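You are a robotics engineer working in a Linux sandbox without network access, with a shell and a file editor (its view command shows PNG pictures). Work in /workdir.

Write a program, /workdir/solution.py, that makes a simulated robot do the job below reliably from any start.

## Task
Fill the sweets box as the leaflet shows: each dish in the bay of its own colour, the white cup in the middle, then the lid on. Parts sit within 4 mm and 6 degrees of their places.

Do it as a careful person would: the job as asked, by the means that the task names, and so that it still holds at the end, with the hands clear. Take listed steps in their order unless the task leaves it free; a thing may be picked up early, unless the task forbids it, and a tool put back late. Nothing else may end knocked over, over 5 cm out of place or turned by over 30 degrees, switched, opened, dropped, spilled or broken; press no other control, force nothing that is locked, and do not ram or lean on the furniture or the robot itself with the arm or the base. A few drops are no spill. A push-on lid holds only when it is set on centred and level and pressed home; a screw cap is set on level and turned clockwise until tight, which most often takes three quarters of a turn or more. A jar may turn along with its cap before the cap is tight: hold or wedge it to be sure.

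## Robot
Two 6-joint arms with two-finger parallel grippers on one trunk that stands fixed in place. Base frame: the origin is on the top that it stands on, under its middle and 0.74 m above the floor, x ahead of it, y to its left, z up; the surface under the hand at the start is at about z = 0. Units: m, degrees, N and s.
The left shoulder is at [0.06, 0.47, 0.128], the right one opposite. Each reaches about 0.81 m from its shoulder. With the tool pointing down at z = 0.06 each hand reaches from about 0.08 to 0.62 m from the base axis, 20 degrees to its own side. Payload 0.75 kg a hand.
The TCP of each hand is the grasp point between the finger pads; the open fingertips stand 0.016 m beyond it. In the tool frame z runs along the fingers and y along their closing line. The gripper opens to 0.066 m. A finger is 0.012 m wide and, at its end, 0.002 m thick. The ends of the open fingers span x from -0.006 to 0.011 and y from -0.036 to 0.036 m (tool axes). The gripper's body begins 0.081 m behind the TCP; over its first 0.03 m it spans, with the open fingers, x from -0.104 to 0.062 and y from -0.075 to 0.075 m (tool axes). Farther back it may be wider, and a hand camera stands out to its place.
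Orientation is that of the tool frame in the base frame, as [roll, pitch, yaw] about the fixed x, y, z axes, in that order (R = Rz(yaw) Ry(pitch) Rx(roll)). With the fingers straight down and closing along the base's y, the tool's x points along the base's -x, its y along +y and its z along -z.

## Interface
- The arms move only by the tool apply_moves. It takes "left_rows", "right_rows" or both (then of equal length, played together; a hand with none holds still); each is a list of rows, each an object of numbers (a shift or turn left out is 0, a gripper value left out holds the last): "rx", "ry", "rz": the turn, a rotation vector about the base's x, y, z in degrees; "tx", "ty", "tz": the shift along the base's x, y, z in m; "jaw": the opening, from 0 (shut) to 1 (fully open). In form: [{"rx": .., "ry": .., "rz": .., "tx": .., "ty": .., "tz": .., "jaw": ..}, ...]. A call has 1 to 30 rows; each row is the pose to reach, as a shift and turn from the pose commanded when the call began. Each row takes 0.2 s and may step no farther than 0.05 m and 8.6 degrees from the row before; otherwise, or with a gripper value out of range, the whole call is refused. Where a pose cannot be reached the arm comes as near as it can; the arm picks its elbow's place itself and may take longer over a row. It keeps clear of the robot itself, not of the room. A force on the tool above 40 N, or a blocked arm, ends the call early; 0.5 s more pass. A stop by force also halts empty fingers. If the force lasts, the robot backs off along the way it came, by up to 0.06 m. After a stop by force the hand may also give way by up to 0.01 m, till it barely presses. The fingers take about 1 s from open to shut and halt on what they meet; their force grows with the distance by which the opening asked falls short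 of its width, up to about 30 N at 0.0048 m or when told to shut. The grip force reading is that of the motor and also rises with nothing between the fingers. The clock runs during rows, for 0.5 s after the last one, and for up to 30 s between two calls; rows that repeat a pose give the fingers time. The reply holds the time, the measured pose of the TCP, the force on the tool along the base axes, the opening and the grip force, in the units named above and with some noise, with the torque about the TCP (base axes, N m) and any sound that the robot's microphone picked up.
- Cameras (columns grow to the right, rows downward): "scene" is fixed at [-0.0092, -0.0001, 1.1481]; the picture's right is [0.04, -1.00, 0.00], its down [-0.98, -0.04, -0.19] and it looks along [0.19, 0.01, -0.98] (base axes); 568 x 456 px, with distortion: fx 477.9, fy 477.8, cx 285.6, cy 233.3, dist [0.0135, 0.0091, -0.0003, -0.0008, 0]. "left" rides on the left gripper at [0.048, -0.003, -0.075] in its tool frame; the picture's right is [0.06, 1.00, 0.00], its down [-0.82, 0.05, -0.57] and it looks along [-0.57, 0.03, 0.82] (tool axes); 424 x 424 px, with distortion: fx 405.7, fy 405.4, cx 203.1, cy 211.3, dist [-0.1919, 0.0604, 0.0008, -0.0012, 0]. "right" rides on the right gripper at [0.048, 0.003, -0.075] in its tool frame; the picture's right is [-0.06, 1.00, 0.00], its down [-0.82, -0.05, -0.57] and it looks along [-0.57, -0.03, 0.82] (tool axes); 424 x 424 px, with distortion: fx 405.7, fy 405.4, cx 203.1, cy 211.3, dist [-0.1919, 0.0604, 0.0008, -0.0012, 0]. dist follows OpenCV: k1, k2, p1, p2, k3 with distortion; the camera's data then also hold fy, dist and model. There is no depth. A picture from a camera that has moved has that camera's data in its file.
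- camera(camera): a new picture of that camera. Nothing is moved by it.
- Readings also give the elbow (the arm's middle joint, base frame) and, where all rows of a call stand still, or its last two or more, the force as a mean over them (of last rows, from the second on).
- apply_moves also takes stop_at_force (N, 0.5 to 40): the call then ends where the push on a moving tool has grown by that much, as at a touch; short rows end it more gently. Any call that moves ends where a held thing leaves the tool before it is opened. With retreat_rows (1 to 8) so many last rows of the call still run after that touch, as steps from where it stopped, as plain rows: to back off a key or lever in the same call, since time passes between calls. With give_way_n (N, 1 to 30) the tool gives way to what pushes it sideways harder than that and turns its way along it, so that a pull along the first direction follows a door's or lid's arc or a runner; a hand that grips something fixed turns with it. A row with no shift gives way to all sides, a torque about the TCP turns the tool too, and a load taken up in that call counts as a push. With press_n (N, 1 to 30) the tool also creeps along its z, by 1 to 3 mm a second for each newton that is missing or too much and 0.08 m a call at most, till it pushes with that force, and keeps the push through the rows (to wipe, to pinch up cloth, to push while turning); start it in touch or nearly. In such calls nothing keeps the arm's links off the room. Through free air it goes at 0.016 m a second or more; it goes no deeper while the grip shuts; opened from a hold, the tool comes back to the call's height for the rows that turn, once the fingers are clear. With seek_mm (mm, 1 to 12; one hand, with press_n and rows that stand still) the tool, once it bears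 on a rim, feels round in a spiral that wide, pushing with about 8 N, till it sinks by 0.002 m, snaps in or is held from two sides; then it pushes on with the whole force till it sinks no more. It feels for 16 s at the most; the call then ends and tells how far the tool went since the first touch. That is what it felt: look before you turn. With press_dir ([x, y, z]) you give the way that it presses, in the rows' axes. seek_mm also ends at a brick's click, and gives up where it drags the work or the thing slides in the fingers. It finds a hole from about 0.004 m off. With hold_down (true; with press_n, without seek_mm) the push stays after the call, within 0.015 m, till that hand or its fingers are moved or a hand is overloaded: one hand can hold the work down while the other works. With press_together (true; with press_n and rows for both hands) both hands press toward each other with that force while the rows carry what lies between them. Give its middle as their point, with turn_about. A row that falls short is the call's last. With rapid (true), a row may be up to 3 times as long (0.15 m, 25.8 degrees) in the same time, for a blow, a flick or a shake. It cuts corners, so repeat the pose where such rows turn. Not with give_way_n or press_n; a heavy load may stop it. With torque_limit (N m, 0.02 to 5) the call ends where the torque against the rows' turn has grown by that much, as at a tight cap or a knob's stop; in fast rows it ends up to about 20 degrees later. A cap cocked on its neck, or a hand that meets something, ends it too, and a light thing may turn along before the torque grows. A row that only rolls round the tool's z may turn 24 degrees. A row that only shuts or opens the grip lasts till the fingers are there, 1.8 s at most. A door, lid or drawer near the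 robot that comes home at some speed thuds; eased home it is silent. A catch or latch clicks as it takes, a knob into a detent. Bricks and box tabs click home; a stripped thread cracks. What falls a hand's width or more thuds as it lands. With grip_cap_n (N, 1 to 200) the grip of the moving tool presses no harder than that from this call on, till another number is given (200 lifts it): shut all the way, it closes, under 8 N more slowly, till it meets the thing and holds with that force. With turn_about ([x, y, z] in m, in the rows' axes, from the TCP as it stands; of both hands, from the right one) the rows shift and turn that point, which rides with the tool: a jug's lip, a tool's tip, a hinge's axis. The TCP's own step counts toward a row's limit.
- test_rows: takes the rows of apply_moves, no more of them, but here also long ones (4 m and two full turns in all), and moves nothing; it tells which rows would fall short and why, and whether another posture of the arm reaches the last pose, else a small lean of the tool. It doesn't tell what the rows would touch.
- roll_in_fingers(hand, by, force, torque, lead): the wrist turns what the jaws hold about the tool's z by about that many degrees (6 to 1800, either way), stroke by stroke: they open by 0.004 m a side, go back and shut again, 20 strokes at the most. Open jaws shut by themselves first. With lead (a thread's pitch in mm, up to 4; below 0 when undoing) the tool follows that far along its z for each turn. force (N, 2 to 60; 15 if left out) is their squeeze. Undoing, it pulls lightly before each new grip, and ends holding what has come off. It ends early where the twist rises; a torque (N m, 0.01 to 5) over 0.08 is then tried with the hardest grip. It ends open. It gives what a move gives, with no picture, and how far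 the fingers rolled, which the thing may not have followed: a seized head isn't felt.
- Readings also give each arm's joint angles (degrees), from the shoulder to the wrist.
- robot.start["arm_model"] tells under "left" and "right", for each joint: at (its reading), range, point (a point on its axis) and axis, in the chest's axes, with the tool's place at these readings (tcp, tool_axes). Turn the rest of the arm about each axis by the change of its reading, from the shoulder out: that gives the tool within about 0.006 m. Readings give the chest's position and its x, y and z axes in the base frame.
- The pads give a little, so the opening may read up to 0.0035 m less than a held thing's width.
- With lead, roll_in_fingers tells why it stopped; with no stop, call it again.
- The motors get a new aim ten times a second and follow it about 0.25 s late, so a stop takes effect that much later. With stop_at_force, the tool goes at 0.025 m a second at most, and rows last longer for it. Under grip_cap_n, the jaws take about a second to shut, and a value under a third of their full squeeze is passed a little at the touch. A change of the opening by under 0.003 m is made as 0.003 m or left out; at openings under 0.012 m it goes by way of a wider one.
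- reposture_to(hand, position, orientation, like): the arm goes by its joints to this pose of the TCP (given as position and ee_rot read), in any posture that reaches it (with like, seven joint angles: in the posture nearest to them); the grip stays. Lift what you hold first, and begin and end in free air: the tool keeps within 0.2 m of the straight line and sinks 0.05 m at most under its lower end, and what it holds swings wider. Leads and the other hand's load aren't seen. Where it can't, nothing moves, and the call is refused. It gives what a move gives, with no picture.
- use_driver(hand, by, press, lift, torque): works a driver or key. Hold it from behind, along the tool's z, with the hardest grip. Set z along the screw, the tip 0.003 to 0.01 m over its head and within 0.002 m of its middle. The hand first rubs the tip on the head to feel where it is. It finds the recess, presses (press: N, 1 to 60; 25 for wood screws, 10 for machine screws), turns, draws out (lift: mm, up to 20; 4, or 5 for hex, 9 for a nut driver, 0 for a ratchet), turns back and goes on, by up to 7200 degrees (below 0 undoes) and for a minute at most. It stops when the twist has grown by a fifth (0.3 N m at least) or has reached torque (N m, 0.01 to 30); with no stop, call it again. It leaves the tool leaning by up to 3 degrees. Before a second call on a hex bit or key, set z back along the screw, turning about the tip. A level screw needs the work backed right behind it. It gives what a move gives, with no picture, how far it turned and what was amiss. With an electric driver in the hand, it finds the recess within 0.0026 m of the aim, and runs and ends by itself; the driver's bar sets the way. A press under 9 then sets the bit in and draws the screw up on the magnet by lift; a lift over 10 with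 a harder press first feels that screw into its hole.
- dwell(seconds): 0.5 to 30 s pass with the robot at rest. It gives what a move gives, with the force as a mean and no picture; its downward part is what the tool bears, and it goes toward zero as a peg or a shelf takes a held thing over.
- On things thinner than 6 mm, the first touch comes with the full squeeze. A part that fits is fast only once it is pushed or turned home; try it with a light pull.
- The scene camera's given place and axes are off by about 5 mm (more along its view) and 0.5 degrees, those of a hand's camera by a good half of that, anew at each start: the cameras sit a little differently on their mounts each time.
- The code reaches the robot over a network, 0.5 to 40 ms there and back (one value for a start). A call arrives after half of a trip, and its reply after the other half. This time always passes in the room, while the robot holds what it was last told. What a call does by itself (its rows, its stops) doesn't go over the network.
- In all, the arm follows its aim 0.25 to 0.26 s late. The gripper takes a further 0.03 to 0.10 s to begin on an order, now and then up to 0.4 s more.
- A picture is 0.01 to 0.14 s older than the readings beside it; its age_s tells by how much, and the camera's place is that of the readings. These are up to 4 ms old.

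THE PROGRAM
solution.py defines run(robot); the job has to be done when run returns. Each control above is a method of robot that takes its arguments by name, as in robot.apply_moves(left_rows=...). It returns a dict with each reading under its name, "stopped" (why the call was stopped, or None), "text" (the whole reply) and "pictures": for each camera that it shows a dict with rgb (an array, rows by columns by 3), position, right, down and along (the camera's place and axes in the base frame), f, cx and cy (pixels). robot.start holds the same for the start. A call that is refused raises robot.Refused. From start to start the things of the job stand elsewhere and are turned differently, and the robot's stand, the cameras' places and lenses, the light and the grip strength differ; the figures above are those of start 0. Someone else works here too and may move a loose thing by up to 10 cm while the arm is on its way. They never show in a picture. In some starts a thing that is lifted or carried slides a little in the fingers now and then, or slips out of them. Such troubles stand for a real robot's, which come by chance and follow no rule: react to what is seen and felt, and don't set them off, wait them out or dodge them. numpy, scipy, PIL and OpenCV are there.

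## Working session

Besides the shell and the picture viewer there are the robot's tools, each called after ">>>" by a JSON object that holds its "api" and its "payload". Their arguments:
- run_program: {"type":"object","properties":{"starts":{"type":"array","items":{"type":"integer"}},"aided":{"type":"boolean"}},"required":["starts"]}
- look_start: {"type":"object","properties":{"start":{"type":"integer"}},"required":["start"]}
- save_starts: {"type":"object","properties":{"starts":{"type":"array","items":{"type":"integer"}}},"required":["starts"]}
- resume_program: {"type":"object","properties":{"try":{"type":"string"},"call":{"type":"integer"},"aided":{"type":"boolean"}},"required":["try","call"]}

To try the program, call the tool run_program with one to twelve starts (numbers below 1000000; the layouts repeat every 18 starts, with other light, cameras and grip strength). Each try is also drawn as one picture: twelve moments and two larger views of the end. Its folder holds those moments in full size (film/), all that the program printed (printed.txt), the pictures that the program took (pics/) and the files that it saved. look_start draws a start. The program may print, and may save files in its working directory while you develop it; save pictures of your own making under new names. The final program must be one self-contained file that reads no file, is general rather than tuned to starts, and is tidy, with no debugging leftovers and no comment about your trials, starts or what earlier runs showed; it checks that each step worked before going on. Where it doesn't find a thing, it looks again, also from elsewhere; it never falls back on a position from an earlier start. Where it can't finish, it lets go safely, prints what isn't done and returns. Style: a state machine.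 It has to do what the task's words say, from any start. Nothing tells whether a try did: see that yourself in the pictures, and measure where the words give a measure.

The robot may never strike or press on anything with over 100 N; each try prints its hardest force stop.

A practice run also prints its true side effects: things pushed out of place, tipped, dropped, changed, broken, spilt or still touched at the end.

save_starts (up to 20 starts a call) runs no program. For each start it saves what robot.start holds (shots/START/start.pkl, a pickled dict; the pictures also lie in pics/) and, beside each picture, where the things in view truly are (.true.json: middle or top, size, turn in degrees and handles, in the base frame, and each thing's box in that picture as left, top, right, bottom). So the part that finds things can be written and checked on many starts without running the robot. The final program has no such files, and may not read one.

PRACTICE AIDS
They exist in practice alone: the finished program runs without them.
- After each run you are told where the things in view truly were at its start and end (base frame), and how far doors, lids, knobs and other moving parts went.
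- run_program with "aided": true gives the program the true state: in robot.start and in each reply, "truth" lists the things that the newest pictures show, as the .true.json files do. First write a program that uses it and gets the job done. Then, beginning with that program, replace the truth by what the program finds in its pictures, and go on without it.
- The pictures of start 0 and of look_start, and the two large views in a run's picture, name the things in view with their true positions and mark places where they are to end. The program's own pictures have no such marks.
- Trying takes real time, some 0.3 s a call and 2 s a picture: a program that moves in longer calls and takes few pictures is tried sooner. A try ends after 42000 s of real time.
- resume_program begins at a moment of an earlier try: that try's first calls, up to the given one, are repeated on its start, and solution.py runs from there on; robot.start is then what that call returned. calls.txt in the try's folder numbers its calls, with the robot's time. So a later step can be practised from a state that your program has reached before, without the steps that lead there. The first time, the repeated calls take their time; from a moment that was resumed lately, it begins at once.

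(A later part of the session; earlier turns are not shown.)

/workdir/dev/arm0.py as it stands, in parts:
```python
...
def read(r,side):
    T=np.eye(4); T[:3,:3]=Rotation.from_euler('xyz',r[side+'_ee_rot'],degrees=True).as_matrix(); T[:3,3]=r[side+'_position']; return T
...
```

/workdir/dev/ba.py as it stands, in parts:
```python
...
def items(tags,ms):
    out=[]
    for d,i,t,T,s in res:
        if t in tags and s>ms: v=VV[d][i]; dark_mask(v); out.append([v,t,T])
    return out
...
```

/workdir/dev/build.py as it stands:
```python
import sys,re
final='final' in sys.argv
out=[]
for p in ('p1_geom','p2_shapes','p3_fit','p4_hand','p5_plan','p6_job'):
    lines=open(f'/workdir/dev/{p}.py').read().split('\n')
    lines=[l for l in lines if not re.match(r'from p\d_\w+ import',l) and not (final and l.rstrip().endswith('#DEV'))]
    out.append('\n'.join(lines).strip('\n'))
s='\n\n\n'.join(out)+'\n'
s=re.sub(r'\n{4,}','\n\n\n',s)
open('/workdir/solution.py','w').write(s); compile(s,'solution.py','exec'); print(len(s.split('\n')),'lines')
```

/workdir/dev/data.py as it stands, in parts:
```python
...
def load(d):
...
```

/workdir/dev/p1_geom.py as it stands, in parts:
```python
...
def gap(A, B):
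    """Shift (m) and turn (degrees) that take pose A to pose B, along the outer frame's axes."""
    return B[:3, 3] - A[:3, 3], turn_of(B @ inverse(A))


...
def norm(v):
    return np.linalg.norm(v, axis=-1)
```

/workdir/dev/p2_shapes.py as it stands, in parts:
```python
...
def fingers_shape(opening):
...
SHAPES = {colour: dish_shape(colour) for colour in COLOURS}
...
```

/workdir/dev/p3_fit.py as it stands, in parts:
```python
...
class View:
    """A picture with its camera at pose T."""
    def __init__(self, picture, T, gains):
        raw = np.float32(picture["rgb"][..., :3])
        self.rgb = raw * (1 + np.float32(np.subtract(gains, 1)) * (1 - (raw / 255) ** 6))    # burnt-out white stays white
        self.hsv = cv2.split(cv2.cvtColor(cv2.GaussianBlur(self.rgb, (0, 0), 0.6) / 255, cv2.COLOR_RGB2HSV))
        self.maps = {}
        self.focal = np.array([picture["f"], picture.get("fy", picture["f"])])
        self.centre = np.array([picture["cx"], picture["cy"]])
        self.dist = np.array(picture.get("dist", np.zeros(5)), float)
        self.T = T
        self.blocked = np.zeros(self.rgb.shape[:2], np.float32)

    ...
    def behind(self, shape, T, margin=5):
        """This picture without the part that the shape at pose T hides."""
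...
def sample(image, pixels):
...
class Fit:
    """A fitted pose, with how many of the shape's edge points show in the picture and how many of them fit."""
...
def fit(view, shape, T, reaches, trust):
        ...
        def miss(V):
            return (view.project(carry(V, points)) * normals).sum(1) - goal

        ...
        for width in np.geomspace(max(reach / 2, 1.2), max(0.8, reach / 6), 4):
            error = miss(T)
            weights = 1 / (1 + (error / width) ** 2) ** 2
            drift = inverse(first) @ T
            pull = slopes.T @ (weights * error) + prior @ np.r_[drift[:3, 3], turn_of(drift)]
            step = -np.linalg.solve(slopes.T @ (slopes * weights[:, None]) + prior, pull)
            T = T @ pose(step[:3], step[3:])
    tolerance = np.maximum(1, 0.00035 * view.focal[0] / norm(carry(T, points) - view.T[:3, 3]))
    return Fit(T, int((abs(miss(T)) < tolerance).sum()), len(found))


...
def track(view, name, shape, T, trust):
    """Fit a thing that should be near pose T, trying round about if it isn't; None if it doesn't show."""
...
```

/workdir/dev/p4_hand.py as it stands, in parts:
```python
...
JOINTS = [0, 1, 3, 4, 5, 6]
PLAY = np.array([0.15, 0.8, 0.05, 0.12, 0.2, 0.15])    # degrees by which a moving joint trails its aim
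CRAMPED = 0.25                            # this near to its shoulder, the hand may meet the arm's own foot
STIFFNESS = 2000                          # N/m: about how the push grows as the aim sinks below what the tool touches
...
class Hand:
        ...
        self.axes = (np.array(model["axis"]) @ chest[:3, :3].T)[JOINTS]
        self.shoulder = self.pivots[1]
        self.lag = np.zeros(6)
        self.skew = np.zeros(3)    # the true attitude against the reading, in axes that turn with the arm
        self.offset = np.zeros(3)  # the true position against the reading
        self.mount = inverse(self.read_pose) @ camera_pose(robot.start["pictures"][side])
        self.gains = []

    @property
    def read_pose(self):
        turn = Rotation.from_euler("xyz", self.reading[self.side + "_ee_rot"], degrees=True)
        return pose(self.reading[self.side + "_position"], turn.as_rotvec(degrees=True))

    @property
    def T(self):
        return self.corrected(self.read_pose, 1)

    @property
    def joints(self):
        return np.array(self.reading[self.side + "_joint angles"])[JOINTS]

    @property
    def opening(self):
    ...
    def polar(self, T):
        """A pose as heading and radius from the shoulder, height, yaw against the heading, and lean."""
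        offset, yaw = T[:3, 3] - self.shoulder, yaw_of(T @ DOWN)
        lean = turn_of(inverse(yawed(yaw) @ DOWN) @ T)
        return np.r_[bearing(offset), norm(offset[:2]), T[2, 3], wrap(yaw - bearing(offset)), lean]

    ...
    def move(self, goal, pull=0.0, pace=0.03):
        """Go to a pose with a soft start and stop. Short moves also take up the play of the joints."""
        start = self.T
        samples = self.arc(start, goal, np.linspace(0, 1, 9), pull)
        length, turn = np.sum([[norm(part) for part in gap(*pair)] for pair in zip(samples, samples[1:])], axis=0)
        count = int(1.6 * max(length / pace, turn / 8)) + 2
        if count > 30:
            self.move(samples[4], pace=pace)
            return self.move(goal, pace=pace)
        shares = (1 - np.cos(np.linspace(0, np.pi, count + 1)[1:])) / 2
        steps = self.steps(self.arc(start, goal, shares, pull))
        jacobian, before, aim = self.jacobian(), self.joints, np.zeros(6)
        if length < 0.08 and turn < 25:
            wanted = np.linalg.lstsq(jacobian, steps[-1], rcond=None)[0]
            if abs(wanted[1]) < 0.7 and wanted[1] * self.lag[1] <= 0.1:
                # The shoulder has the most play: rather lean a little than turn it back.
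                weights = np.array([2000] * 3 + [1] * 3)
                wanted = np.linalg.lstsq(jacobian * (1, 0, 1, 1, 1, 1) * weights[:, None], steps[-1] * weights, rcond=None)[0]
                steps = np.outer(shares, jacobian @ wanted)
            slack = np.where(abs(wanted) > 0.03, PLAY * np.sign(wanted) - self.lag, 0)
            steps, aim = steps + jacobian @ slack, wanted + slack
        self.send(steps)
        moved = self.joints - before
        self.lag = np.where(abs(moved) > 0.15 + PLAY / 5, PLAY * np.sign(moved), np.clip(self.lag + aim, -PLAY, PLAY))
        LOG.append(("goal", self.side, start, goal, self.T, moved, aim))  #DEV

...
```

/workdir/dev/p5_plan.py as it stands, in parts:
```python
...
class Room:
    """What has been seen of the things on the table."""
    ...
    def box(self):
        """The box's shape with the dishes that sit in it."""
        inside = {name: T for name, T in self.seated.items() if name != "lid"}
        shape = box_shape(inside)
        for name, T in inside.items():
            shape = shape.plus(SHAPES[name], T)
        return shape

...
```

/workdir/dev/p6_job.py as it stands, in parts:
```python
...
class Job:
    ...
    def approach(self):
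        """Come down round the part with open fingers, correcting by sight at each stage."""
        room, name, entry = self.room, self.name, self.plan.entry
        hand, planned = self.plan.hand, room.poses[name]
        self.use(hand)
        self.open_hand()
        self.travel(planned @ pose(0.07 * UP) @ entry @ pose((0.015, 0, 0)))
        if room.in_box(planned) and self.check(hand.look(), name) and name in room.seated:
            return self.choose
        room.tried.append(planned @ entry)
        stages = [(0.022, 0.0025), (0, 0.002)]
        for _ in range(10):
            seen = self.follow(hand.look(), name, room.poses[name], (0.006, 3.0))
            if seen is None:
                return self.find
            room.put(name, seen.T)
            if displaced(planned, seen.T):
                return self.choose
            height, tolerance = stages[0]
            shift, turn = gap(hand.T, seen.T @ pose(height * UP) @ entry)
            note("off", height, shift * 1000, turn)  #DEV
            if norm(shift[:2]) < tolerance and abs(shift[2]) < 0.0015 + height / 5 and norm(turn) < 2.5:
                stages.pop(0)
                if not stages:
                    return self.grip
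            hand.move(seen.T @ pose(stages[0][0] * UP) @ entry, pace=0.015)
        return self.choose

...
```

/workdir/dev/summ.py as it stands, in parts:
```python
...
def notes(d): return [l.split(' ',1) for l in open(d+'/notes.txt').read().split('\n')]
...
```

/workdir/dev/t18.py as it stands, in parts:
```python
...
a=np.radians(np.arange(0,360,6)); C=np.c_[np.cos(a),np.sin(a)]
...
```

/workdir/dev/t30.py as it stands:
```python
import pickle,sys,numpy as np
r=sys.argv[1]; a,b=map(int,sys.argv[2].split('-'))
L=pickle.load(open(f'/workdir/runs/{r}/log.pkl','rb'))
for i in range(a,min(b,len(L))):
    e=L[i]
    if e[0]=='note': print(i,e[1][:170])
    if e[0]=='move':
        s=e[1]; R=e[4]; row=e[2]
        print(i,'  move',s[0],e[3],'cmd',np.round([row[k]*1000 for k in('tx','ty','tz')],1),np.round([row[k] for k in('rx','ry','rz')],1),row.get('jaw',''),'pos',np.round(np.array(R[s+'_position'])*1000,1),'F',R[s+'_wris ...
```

View /tmp/a.png

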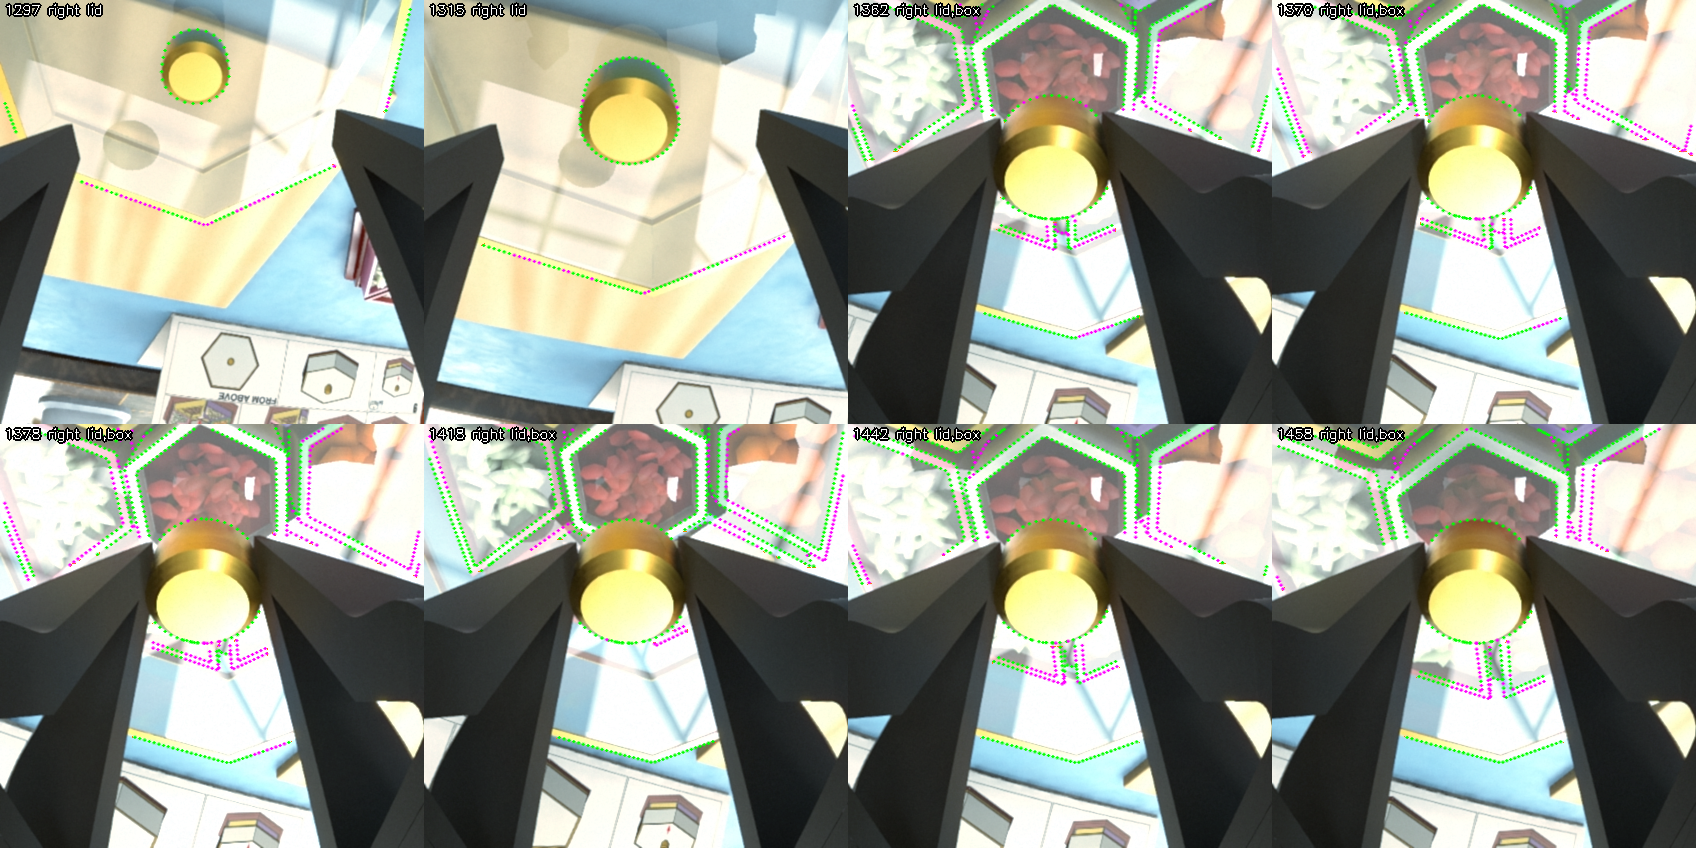

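```bash
cd /workdir/dev; cat > t42.py <<'E'
"""re-run logged weak/lost tracks"""
import pickle,glob,sys,re
from p6_job import *
for d in sorted(sum((glob.glob('/workdir/runs/'+a+'*') for a in sys.argv[1:]),[])):
    if not glob.glob(d+'/log.pkl'): continue
    L=pickle.load(open(d+'/log.pkl','rb')); out=[]; state=None
    for i,e in enumerate(L):
        if e[0]=='note' and e[1].startswith('STATE'): state=e[1].split()[1:3]
        if e[0]=='note' and e[1].startswith('track'):
            w=e[1].split()
            if w[2]!='LOST' and float(w[2])>=0.8: continue
            f=L[i+1]; p=L[f[1]]; name=w[1]
            v=View(p[2],p[3],p[4]).behind(fingers_shape(p[6]),p[5])
            room=Room(); room.seated=f[4]; shape=room.box() if name=='box' else SHAPES[name]
            trust=(0.006,3.0)
            if name=='box':
                trust=(0.003,(0.5,0.5,1.2))
                if L[i-1][0]=='fit' and L[i-1][1]==f[1]: v=v.behind(SHAPES[L[i-1][2]],L[i-1][3],3)
            r=track(v,name,shape,f[3],trust)
            out.append(f"{i}:{state[0]}:{name}:{w[2]}->"+(f"{r.share:.2f}/{r.count}({norm(gap(f[3],r.T)[0])*1000:.0f})" if r else 'LOST'))
    if out: print(d[14:],' '.join(out))
E
python t42.py 016 018 > /tmp/before.txt
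python - <<'E'
def sub(f,a,b):
    s=open(f).read(); assert s.count(a)==1,(f,a,s.count(a)); open(f,'w').write(s.replace(a,b))
sub('/workdir/dev/p3_fit.py','''        self.maps = {}
''','''        self.burnt = np.float32(cv2.blur(raw.min(-1), (7, 7)) > 235)
        self.maps = {}
''')
sub('/workdir/dev/p3_fit.py','''    return Fit(T, int((abs(miss(T)) < tolerance).sum()), len(found))''','''    shown = len(found) - 0.8 * sample(view.burnt, pixels[~found]).sum()    # no edge shows in a glare
    return Fit(T, int((abs(miss(T)) < tolerance).sum()), shown)''')
E
python t42.py 016 018 > /tmp/after.txt; cat /tmp/before.txt; echo; diff /tmp/before.txt /tmp/after.txt | grep '^>'
```

```text
016_start19 873:approach:pink:LOST->LOST 1286:inspect:box:0.75->0.66/582(0)
016_start20 151:lower:box:0.79->0.84/81(0) 159:lower:box:0.79->0.82/67(0) 815:preview:box:0.76->0.76/384(0)
016_start23 395:approach:green:LOST->LOST
016_start24 209:lower:box:0.77->0.77/141(0)
016_start27 824:grip:pink:LOST->0.85/281(3)
016_start28 1201:approach:lid:LOST->LOST
018_start31 977:inspect:box:0.72->0.67/590(0)
018_start32 1221:inspect:box:0.76->0.71/594(0) 1298:approach:lid:0.75->0.75/86(0) 1304:approach:lid:0.73->0.73/91(1) 1316:approach:lid:0.78->0.78/95(0) 1365:lower:box:0.77->0.77/339(0) 1373:lower:box:0.61->0.61/274(0) 1381:lower:box:LOST->LOST 1421:lower:box:0.76->0.76/351(0) 1437:lower:box:0.76->0.76/343(0) 1445:lower:box:0.71->0.71/324(0) 1453:lower:box:0.72->0.72/320(0) 1461:lower:box:0.74->0.74/346(0)
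018_start33 1425:deliver:box:0.76->0.76/365(0)
018_start34 1459:deliver:lid:0.79->0.77/59(0)
018_start35 1017:approach:white:LOST->LOST
018_start36 127:approach:red:LOST->LOST

> 018_start31 977:inspect:box:0.72->0.68/590(0)
> 018_start32 1221:inspect:box:0.76->0.72/594(0) 1298:approach:lid:0.75->0.75/86(0) 1304:approach:lid:0.73->0.82/91(1) 1316:approach:lid:0.78->0.83/95(0) 1365:lower:box:0.77->0.85/339(0) 1373:lower:box:0.61->0.79/274(0) 1381:lower:box:LOST->0.79/259(0) 1421:lower:box:0.76->0.84/351(0) 1437:lower:box:0.76->0.85/343(0) 1445:lower:box:0.71->0.83/324(0) 1453:lower:box:0.72->0.83/320(0) 1461:lower:box:0.74->0.86/346(0)
> 018_start33 1425:deliver:box:0.76->0.85/365(0)
```

```bash
cd /workdir/dev; cat show.py | head -30; python show.py 018_start31 976 1.5; cp /tmp/a.png /tmp/b.png; python show.py 016_start19 1285 1.5; python - <<'E'
import cv2,numpy as np
cv2.imwrite('/tmp/a.png',np.hstack([cv2.imread('/tmp/b.png'),cv2.imread('/tmp/a.png')]))
E
grep -A3 -B3 "^977 " ../runs/018_start31/notes.txt;  sed -n '/^1182 /,/^1400 /p' ../runs/018_start33/notes.txt | grep -E "STATE|plan|spot|SEAT|STOP" | cut -c1-110; sed -n '/^570 /,/^640 /p' ../runs/018_start33/notes.txt | grep -E "STATE|plan|spot|SEAT|STOP" | cut -c1-110
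```

```text
import sys,pickle
from viz import *
from p6_job import *
def pics(d):
    L=pickle.load(open(d+'/log.pkl','rb')); P={}
    for i,e in enumerate(L):
        if e[0]=='pic':
            v=View(e[2],e[3],e[4] if e[4] is not None else np.ones(3)); v.side=e[1]; v.hand=e[5]; v.opening=e[6]; v.fits=[]; v.index=i
            P[i]=v
        if e[0]=='fit': P[e[1]].fits.append(e[2:])
    return L,P
def shape_of(name,seated):
    r=Room(); r.seated=seated; return r.box() if name=='box' else SHAPES[name]
def masked(v): return v if v.hand is None else v.behind(fingers_shape(v.opening),v.hand)
def render(v,scale=1.2,plain=False):
    w=masked(v); im=draw(v,[],scale)
    for name,T,seated in ([] if plain else v.fits):
        s=shape_of(name,seated); a=draw(w,[(s,T)],scale); b=draw(w,[],scale); m=(a!=b).any(-1); im[m]=a[m]
        if name!='box': w=w.behind(s,T,3)
    return label(im,f"{v.index} {v.side} "+','.join(f[0] for f in v.fits))
if __name__=='__main__':
    L,P=pics('/workdir/runs/'+sys.argv[1]); a=sys.argv[2]
    ids=[i for i in P if int(a.split('-')[0])<=i<=int(a.split('-')[1])] if '-' in a else [max(k for k in P if k<=int(x)) for x in a.split(',')]
    sc=float(sys.argv[3]) if len(sys.argv)>3 else 1.0
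    sheet([render(P[i],sc,'plain' in sys.argv) for i in ids],'/tmp/a.png',min(len(ids),max(1,int(1750/(424*sc)))))
964 down [0.3, 0.4, -0.1] [4.5, 9.1, 12.0]
967 down [0.0, 0.0, 0.0] [3.9, 6.2, 14.7]
972 STATE inspect white right 404.50
977 track box 0.72 504 moved [-0.5, 0.1, 0.7] [0.1, -0.2, 0.0]
979 track white 1.00 148 moved [-0.6, 0.7, 0.1] [0.2, 0.1, 0.1]
981 track white 1.00 148 moved [-0.1, 0.2, -0.3] [-0.7, 0.0, 0.1]
983 SEAT white [-0.6, 0.7, 0.1] [0.1, 0.1, 0.1]
1182 STOP stopped in row 6 (right hand): the held thing left the tool; the commanded pose is now the measured 
1183 STATE recover white right 502.10
1188 STATE find white right 506.00
1192 spot white 0.90 98 [161.8, -314.6, 49.8] 8.06 24.81
1194 STATE choose white right 512.30
1195 plan white right 0.00 [0.0, 0.0, 0.0] seat
1196 STATE preview white right 512.30
1204 STATE approach white right 519.10
1239 STATE grip white right 531.20
1247 STATE deliver white right 534.20
1257 STATE lower white right 539.50
1298 STATE set_down white right 546.50
1312 STATE inspect white right 552.70
1323 SEAT white [0.0, 0.8, 0.6] [0.1, -0.1, -0.1]
1324 STATE choose white right 554.90
1325 STATE review lid right 554.90
1329 spot box 0.97 921 [255.4, -22.8, 0.6] -4.33 0.39
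1337 SEAT red [0.6, -0.9, -0.1] [0.1, 0.1, -0.0]
1344 SEAT blue [-0.4, 0.1, -0.1] [-0.2, 0.2, -0.3]
1351 SEAT green [0.6, -0.3, 0.4] [0.2, 0.5, 0.1]
1358 SEAT purple [-0.4, -1.3, -0.1] [-0.1, 0.1, 0.3]
1365 SEAT yellow [0.1, -1.1, -0.8] [0.1, -0.2, 0.1]
1372 SEAT pink [0.5, 0.1, 0.3] [-0.0, 0.1, -0.1]
1379 SEAT white [-0.1, 0.8, 0.5] [0.2, -0.2, -0.1]
1380 STATE choose lid right 557.80
1381 plan lid right 0.00 [0.0, 0.0, 0.0] seat
1382 STATE preview lid right 557.80
1388 STATE approach lid right 561.20
571 STATE grip purple left 285.90
579 STATE deliver purple left 289.30
583 STOP stopped in row 19 (left hand): the held thing left the tool; the commanded pose is now the measured o
584 STATE recover purple left 295.80
589 STATE find purple left 299.90
599 SEAT purple [-0.9, -1.6, 0.4] [0.0, 0.1, 0.1]
600 STATE choose purple left 302.20
601 plan yellow left 0.27 [0.0, -8.0, 0.0] seat
602 STATE preview yellow left 302.20
610 STATE approach yellow left 306.30
651 STATE grip yellow left 322.00
659 STATE deliver yellow left 325.00
669 STATE lower yellow left 332.10
710 STATE set_down yellow left 339.60
724 STATE inspect yellow left 346.40
735 SEAT yellow [0.1, -1.1, -0.1] [-0.1, 0.0, 0.0]
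736 STATE choose yellow left 348.70
737 plan pink left 3.06 [0.0, 0.0, 0.0] [100.0, 80.0, 30.0]
738 STATE approach pink left 348.70
767 STATE grip pink left 359.80
775 STATE deliver pink left 362.90
785 STATE lower pink left 367.70
792 STATE set_down pink left 370.10
815 STATE find pink left 379.90
821 spot pink 0.99 155 [98.6, 80.3, 29.6] 29.87 0.29
823 STATE choose pink left 384.20
824 plan pink right 0.00 [0.0, 0.0, 0.0] seat
825 STATE preview pink left 384.20
835 STATE approach pink right 397.50
870 STATE grip pink right 410.30
878 STATE deliver pink right 413.40
888 STATE lower pink right 419.50
921 STATE set_down pink right 426.10
932 STATE inspect pink right 431.40
943 SEAT pink [0.6, 0.1, 0.4] [-0.2, 0.2, -0.2]
944 STATE choose pink right 433.60
945 STATE review white right 433.60
949 spot box 0.98 905 [255.1, -22.8, 0.2] -4.09 0.51
957 SEAT red [0.2, -0.7, -0.2] [0.0, 0.2, -0.1]
964 SEAT blue [-0.2, 0.1, -0.2] [-0.1, 0.2, -0.4]
971 SEAT green [0.9, -0.0, 0.2] [-0.1, -0.1, -0.2]
978 SEAT purple [-0.9, -1.9, 0.6] [-0.2, -0.2, 0.0]
985 SEAT yellow [0.0, -1.0, -0.3] [-0.0, 0.0, 0.1]
992 SEAT pink [0.5, 0.1, 0.4] [0.0, 0.1, -0.2]
993 STATE choose white right 436.10
994 plan white right 0.00 [0.0, 0.0, 0.0] seat
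995 STATE preview white right 436.10
1003 STATE approach white right 441.30
1068 STATE choose white right 458.20
1069 plan white right 0.22 [0.0, 0.0, 0.0] seat
1070 STATE preview white right 458.20
1080 STATE approach white right 465.60
1145 STATE choose white right 482.60
1146 plan white right 0.88 [0.0, 8.0, -0.0] seat
1147 STATE preview white right 482.60
1157 STATE approach white right 489.80
1178 STATE grip white right 498.50
1182 STOP stopped in row 6 (right hand): the held thing left the tool; the commanded pose is now the measured 
1183 STATE recover white right 502.10
1188 STATE find white right 506.00
1192 spot white 0.90 98 [161.8, -314.6, 49.8] 8.06 24.81
1194 STATE choose white right 512.30
1195 plan white right 0.00 [0.0, 0.0, 0.0] seat
1196 STATE preview white right 512.30
1204 STATE approach white right 519.10
1239 STATE grip white right 531.20
1247 STATE deliver white right 534.20
1257 STATE lower white right 539.50
1298 STATE set_down white right 546.50
1312 STATE inspect white right 552.70
1323 SEAT white [0.0, 0.8, 0.6] [0.1, -0.1, -0.1]
1324 STATE choose white right 554.90
1325 STATE review lid right 554.90
1329 spot box 0.97 921 [255.4, -22.8, 0.6] -4.33 0.39
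1337 SEAT red [0.6, -0.9, -0.1] [0.1, 0.1, -0.0]
1344 SEAT blue [-0.4, 0.1, -0.1] [-0.2, 0.2, -0.3]
1351 SEAT green [0.6, -0.3, 0.4] [0.2, 0.5, 0.1]
1358 SEAT purple [-0.4, -1.3, -0.1] [-0.1, 0.1, 0.3]
1365 SEAT yellow [0.1, -1.1, -0.8] [0.1, -0.2, 0.1]
1372 SEAT pink [0.5, 0.1, 0.3] [-0.0, 0.1, -0.1]
1379 SEAT white [-0.1, 0.8, 0.5] [0.2, -0.2, -0.1]
1380 STATE choose lid right 557.80
1381 plan lid right 0.00 [0.0, 0.0, 0.0] seat
1382 STATE preview lid right 557.80
1388 STATE approach lid right 561.20
1407 STATE grip lid right 569.20
1415 STATE deliver lid right 572.50
1427 STATE lower lid right 579.90
1484 STATE set_down lid right 594.10
1495 STATE inspect lid right 600.00
1506 SEAT lid [-0.3, 0.9, 1.6] [0.2, -0.3, 0.1]
1507 STATE choose lid right 602.80
1508 STATE finish None right 602.80
```

View /tmp/a.png

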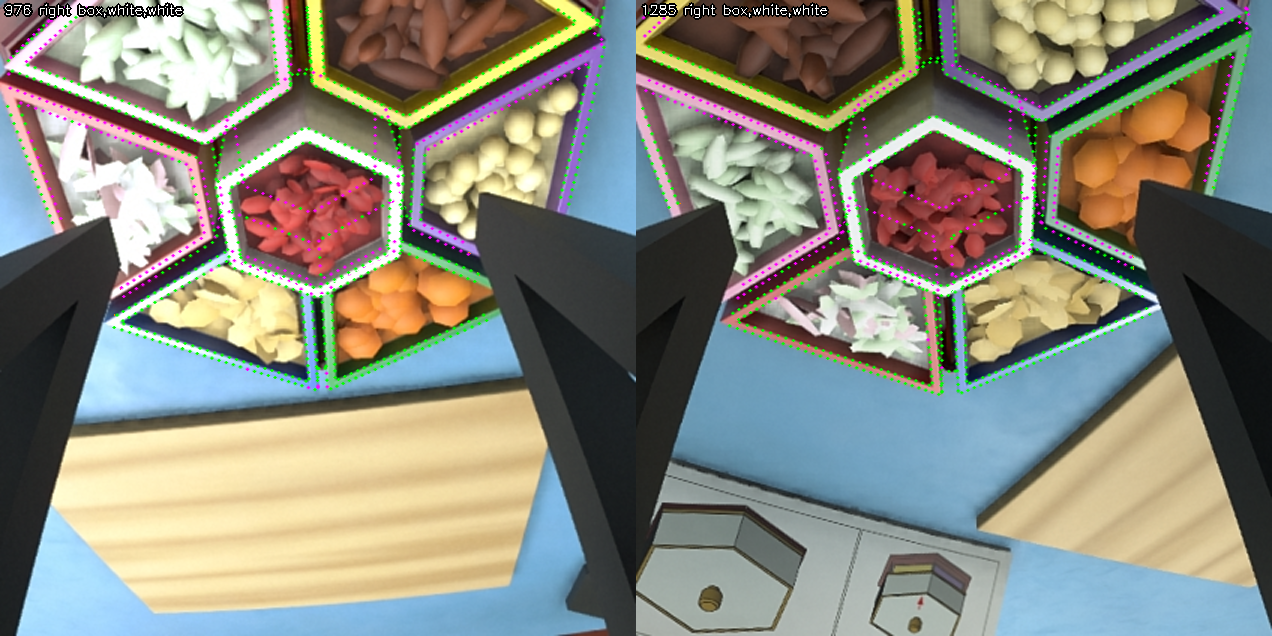

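```bash
cd /workdir/dev; python t30.py 018_start33 1003-1090 | grep -v track | cut -c1-150; cat > t43.py <<'E'
import pickle,glob,sys,collections
c=collections.Counter()
for d in sorted(sum((glob.glob('/workdir/runs/'+a+'*') for a in sys.argv[1:]),[])):
    if not glob.glob(d+'/notes.txt'): continue
    n=None
    for l in open(d+'/notes.txt'):
        w=l.split()
        if w[1]=='STATE':
            if n is not None:
                c[n]+=1
                if n>=8: print(d[14:],start,n,w[2])
            n=0 if w[2]=='approach' else None; start=l.strip()
        if w[1]=='off' and n is not None: n+=1
print(sorted(c.items()))
E
python t43.py 015 016 018
```

```text
1003 STATE approach white right 441.30
1004   move r 3 cmd [-0.1 -0.3 33. ] [ 1.1 -0.5  0.3]  pos [261.6 -23.1 120.7] F [1.0, 3.4, -6.0] w 0.066 0.1 
1006   move r 18 cmd [ -83.1 -293.5    5.5] [-0.4  0.8 17.8]  pos [ 179.5 -314.   145. ] F [4.7, 6.3, 1.0] w 0.066 0.1 
1011 off 0.02 [10.0, 7.0, -66.4] [-2.5, 0.1, 1.2]
1012   move r 9 cmd [ 10.1   7.6 -71.8] [-4.1  0.9  1.1]  pos [ 190.2 -308.3   75.4] F [1.5, -0.4, 4.6] w 0.066 0.1 
1017 off 0.02 [-2.1, 1.5, 3.4] [1.4, -0.4, 0.6]
1018   move r 2 cmd [-1.8  3.1  9.1] [ 2.8 -1.   0.8]  pos [ 188.5 -306.    81.2] F [4.3, 6.2, 0.8] w 0.066 0.1 
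1023 off 0.02 [-0.5, -0.9, -2.6] [-0.7, 0.3, -0.1]
1024   move r 4 cmd [ -0.7  -2.1 -30.4] [-2.2  1.1 -0.4]  pos [ 187.5 -308.1   53.4] F [1.4, 0.3, 5.0] w 0.066 0.1 
1029 off 0 [0.2, 1.5, 3.4] [1.0, -0.6, 0.7]
1030   move r 2 cmd [0.9 3.6 9.1] [ 2.3 -1.2  0.9]  pos [ 187.6 -305.3   59.8] F [3.0, 4.1, -1.7] w 0.066 0.0 
1035 off 0 [-0.0, -1.1, -3.0] [-0.8, 0.3, -0.6]
1036   move r 2 cmd [-0.9 -3.6 -8.4] [-2.5  1.2 -0.8]  pos [ 186.6 -308.5   52.9] F [-1.3, -1.6, 2.2] w 0.066 0.1 
1041 off 0 [1.4, 1.9, 4.1] [1.2, -0.7, 0.4]
1042   move r 2 cmd [3.6 4.5 9.7] [ 2.9 -1.4  0.4]  pos [ 188.1 -306.1   59.6] F [0.1, 1.7, -3.5] w 0.066 0.0 
1047 off 0 [-0.5, -0.3, -2.9] [-0.6, 0.4, -0.3]
1048   move r 2 cmd [-1.8 -1.5 -8.7] [-2.1  1.1 -0.2]  pos [ 187.3 -307.2   54. ] F [-4.6, -3.6, 1.6] w 0.066 0.1 
1053 off 0 [0.3, 0.6, 2.8] [0.5, -0.6, -0.0]
1054   move r 2 cmd [0.8 1.2 8.6] [ 1.5 -1.1 -0. ]  pos [ 188.5 -306.4   58.7] F [2.2, 0.7, -4.8] w 0.066 0.1 
1059 off 0 [-0.8, 0.1, -2.0] [-0.1, 0.2, 0.0]
1060   move r 2 cmd [-1.   1.1 -2.4] [ 0.7 -0.  -0.1]  pos [ 189.7 -303.9   59.5] F [5.2, 6.0, -0.3] w 0.066 0.0 
1065 off 0 [-2.2, -2.5, -2.5] [-0.8, 0.7, 0.0]
1066   move r 2 cmd [-1.3 -3.3 -2.5] [-0.3  0.4 -0. ]  pos [ 187.4 -304.7   56.8] F [3.5, 4.7, 0.7] w 0.066 0.0 
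1068 STATE choose white right 458.20
1069 plan white right 0.22 [0.0, 0.0, 0.0] seat
1070 STATE preview white right 458.20
1071   move r 9 cmd [-0.4 -0.6 66.9] [-0.3  0.3 -0. ]  pos [ 186.5 -307.7  120.1] F [0.1, 1.7, -6.3] w 0.066 0.0 
1073   move r 17 cmd [ 70.6 287.7   3.2] [-1.9  0.7 41. ]  pos [260.4 -20.5 122.5] F [-5.1, -14.1, -3.4] w 0.066 0.1 
1075   move r 3 cmd [ -2.9   1.4 -21.5] [ 0.5 -0.6  0.1]  pos [256.4 -17.3 103.7] F [0.8, 2.4, 3.2] w 0.066 0.1 
1080 STATE approach white right 465.60
1081   move r 4 cmd [-0.8  0.  33.8] [ 1.2 -0.2  0.2]  pos [254.9 -18.2 120.9] F [1.8, 2.6, -5.4] w 0.066 0.1 
1083   move r 18 cmd [ -65.8 -302.9    5.9] [-1.4  1.6 18.9]  pos [ 189.1 -316.9  145.1] F [3.6, 5.8, 0.9] w 0.066 0.0 
1088 off 0.02 [-2.8, 10.9, -66.8] [-2.2, -0.6, -1.0]
1089   move r 9 cmd [ -2.7  11.5 -72.4] [-3.5 -0.1 -0.9]  pos [ 186.3 -308.4   75.4] F [0.5, 0.4, 5.1] w 0.066 0.1 
016_start23 1148 STATE approach white right 464.10 8 grip
016_start24 837 STATE approach pink left 357.90 9 grip
018_start30 101 STATE approach red left 78.40 10 grip
018_start32 118 STATE approach red left 103.00 10 choose
018_start33 1003 STATE approach white right 441.30 10 choose
018_start33 1080 STATE approach white right 465.60 10 choose
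[(0, 2), (1, 6), (3, 184), (4, 16), (5, 18), (6, 21), (7, 13), (8, 1), (9, 1), (10, 4)]
```

```bash
cd /workdir/dev; cat > t44.py <<'E'
import pickle,glob,sys,numpy as np
rows=[]
for k,d in enumerate(sorted(sum((glob.glob('/workdir/runs/'+a+'*') for a in sys.argv[1:]),[]))):
    if not glob.glob(d+'/log.pkl'): continue
    L=pickle.load(open(d+'/log.pkl','rb')); last={}; f=0
    for e in L:
        if e[0]=='move': f=e[4][e[1]+'_wrist_force'][2]; 
        if e[0]=='goal':
            _,s,a,g,T,moved,aim=e; r=np.hypot(T[0,3]-0.06,abs(T[1,3])*0+T[1,3]-(0.47 if s=='left' else -0.47))
            for j in range(6):
                p=last.get((s,j))
                if p is not None and aim.any() and f<7 and abs(moved[j])>0.15 and np.sign(aim[j])==np.sign(moved[j]):
                    rows.append((k,s=='left',j,r,np.sign(moved[j])!=p,abs(aim[j])-abs(moved[j]),abs(moved[j])))
                last[s,j]=np.sign(moved[j]) if abs(moved[j])>0.25 and f<7 else None
R=np.array(rows,float); np.save('/tmp/R.npy',R)
for j in range(6):
    for rev in (0,1):
        m=(R[:,2]==j)&(R[:,4]==rev)
        print(j,rev,m.sum(),' '.join('r%.2f: %.2f+-%.2f'%(a,np.median(R[q,5]),np.std(R[q,5])) for a in (0.15,0.25,0.35,0.45,0.55) for q in [m&(R[:,3]>=a)&(R[:,3]<a+0.1)] if q.sum()>3))
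m=(R[:,2]==1)&(R[:,4]==1); res=R[:,5]-np.polyval(np.polyfit(R[m,3],R[m,5],1),R[:,3]); print(np.polyfit(R[m,3],R[m,5],1),np.std(res[m]))
print([round(np.median(res[q]),2) for k in np.unique(R[:,0]) for s in (0,1) for q in [m&(R[:,0]==k)&(R[:,1]==s)] if q.sum()>4])
E
python t44.py 016 018 | sed 's/np.float64//g'
```

```text
0 0 453 r0.15: -0.09+-0.31 r0.25: -0.05+-0.22 r0.35: -0.04+-0.15 r0.45: -0.07+-0.15 r0.55: -0.02+-0.13
0 1 468 r0.15: 0.33+-0.42 r0.25: 0.30+-0.51 r0.35: 0.23+-0.22 r0.45: 0.25+-0.13 r0.55: 0.24+-0.12
1 0 1198 r0.15: -0.20+-0.84 r0.25: -0.15+-0.56 r0.35: 0.06+-0.45 r0.45: -0.01+-0.68 r0.55: -0.05+-0.73
1 1 581 r0.15: 0.65+-1.24 r0.25: 1.12+-0.76 r0.35: 1.81+-0.73 r0.45: 2.06+-1.20 r0.55: 2.46+-50.11
2 0 1511 r0.15: 0.22+-0.52 r0.25: 0.20+-0.54 r0.35: 0.07+-0.66 r0.45: -0.07+-1.16 r0.55: -0.16+-2.35
2 1 881 r0.15: 0.24+-0.42 r0.25: 0.23+-0.36 r0.35: 0.33+-0.94 r0.45: 0.89+-1.81 r0.55: 0.91+-71.70
3 0 563 r0.15: -0.05+-0.40 r0.25: -0.07+-0.35 r0.35: -0.06+-0.22 r0.45: -0.12+-0.23 r0.55: -0.08+-0.26
3 1 694 r0.15: 0.26+-0.48 r0.25: 0.16+-0.37 r0.35: 0.13+-0.19 r0.45: 0.19+-0.21 r0.55: 0.23+-0.27
4 0 1672 r0.15: -0.05+-0.42 r0.25: 0.10+-0.29 r0.35: 0.02+-0.43 r0.45: -0.09+-0.61 r0.55: -0.03+-1.14
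4 1 853 r0.15: 0.53+-0.52 r0.25: 0.31+-0.22 r0.35: 0.17+-0.34 r0.45: 0.33+-0.92 r0.55: 0.45+-35.23
5 0 752 r0.15: -0.08+-0.55 r0.25: -0.06+-0.49 r0.35: -0.08+-0.26 r0.45: -0.09+-0.26 r0.55: -0.08+-1.04
5 1 907 r0.15: 0.19+-0.66 r0.25: 0.27+-0.47 r0.35: 0.13+-0.28 r0.45: 0.19+-0.21 r0.55: 0.23+-4.02
[18.95803124 -4.86555711] 25.544189935850728
[(-1.09), (-1.42), (-1.33), (-2.55), (-2.2), (-2.34), (-0.66), (-2.56), (-1.39), (-2.52), (-0.02), (-2.29), (-0.91), (-1.95), (-1.17), (-1.95), (-1.88), (-1.88), (-0.97), (-0.56), (-1.58), (-1.48), (-1.34), (-2.14), (-1.26), (-3.04), (-1.42), (-1.63), (-2.67), (1.58), (-1.39), (-1.96), (-0.78), (-2.13), (-2.8), (-1.22), (-1.43)]
```

```bash
cd /workdir/dev; python - <<'E'
def sub(f,a,b,n=1):
    s=open(f).read(); assert s.count(a)==n,(f,a,s.count(a)); open(f,'w').write(s.replace(a,b))
sub('p4_hand.py','''PLAY = np.array([0.15, 0.8, 0.05, 0.12, 0.2, 0.15])    # degrees by which a moving joint trails its aim
''','')
sub('p4_hand.py','''    @property
    def opening(self):''','''    @property
    def play(self):
        """The degrees by which each moving joint trails its aim; the shoulder's grows as the arm reaches out."""
        return np.array([0.14, 1.9 * self.polar(self.T)[1], 0.08, 0.1, 0.17, 0.12])

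    @property
    def opening(self):''')
sub('p4_hand.py','''PLAY * np.sign(wanted) - self.lag''','''self.play * np.sign(wanted) - self.lag''')
sub('p4_hand.py','''        moved = self.joints - before
        self.lag = np.where(abs(moved) > 0.15 + PLAY / 5, PLAY * np.sign(moved), np.clip(self.lag + aim, -PLAY, PLAY))
''','''        moved, play = self.joints - before, self.play
        self.lag = np.where(abs(moved) > 0.15 + play / 5, play * np.sign(moved), np.clip(self.lag + aim, -play, play))
''')
sub('p6_job.py','''        for _ in range(10):
            seen =''','''        for leeway in np.linspace(0.6, 2, 12).clip(1):
            seen =''')
sub('p6_job.py','''            if norm(shift[:2]) < tolerance and abs(shift[2]) < 0.0015 + height / 5 and norm(turn) < 2.5:''',
'''            if max(norm(shift[:2]) / tolerance, abs(shift[2]) / (0.0015 + height / 5), norm(turn) / 2.5) < leeway:''')
E
python build.py
```

```text
1529 lines
```

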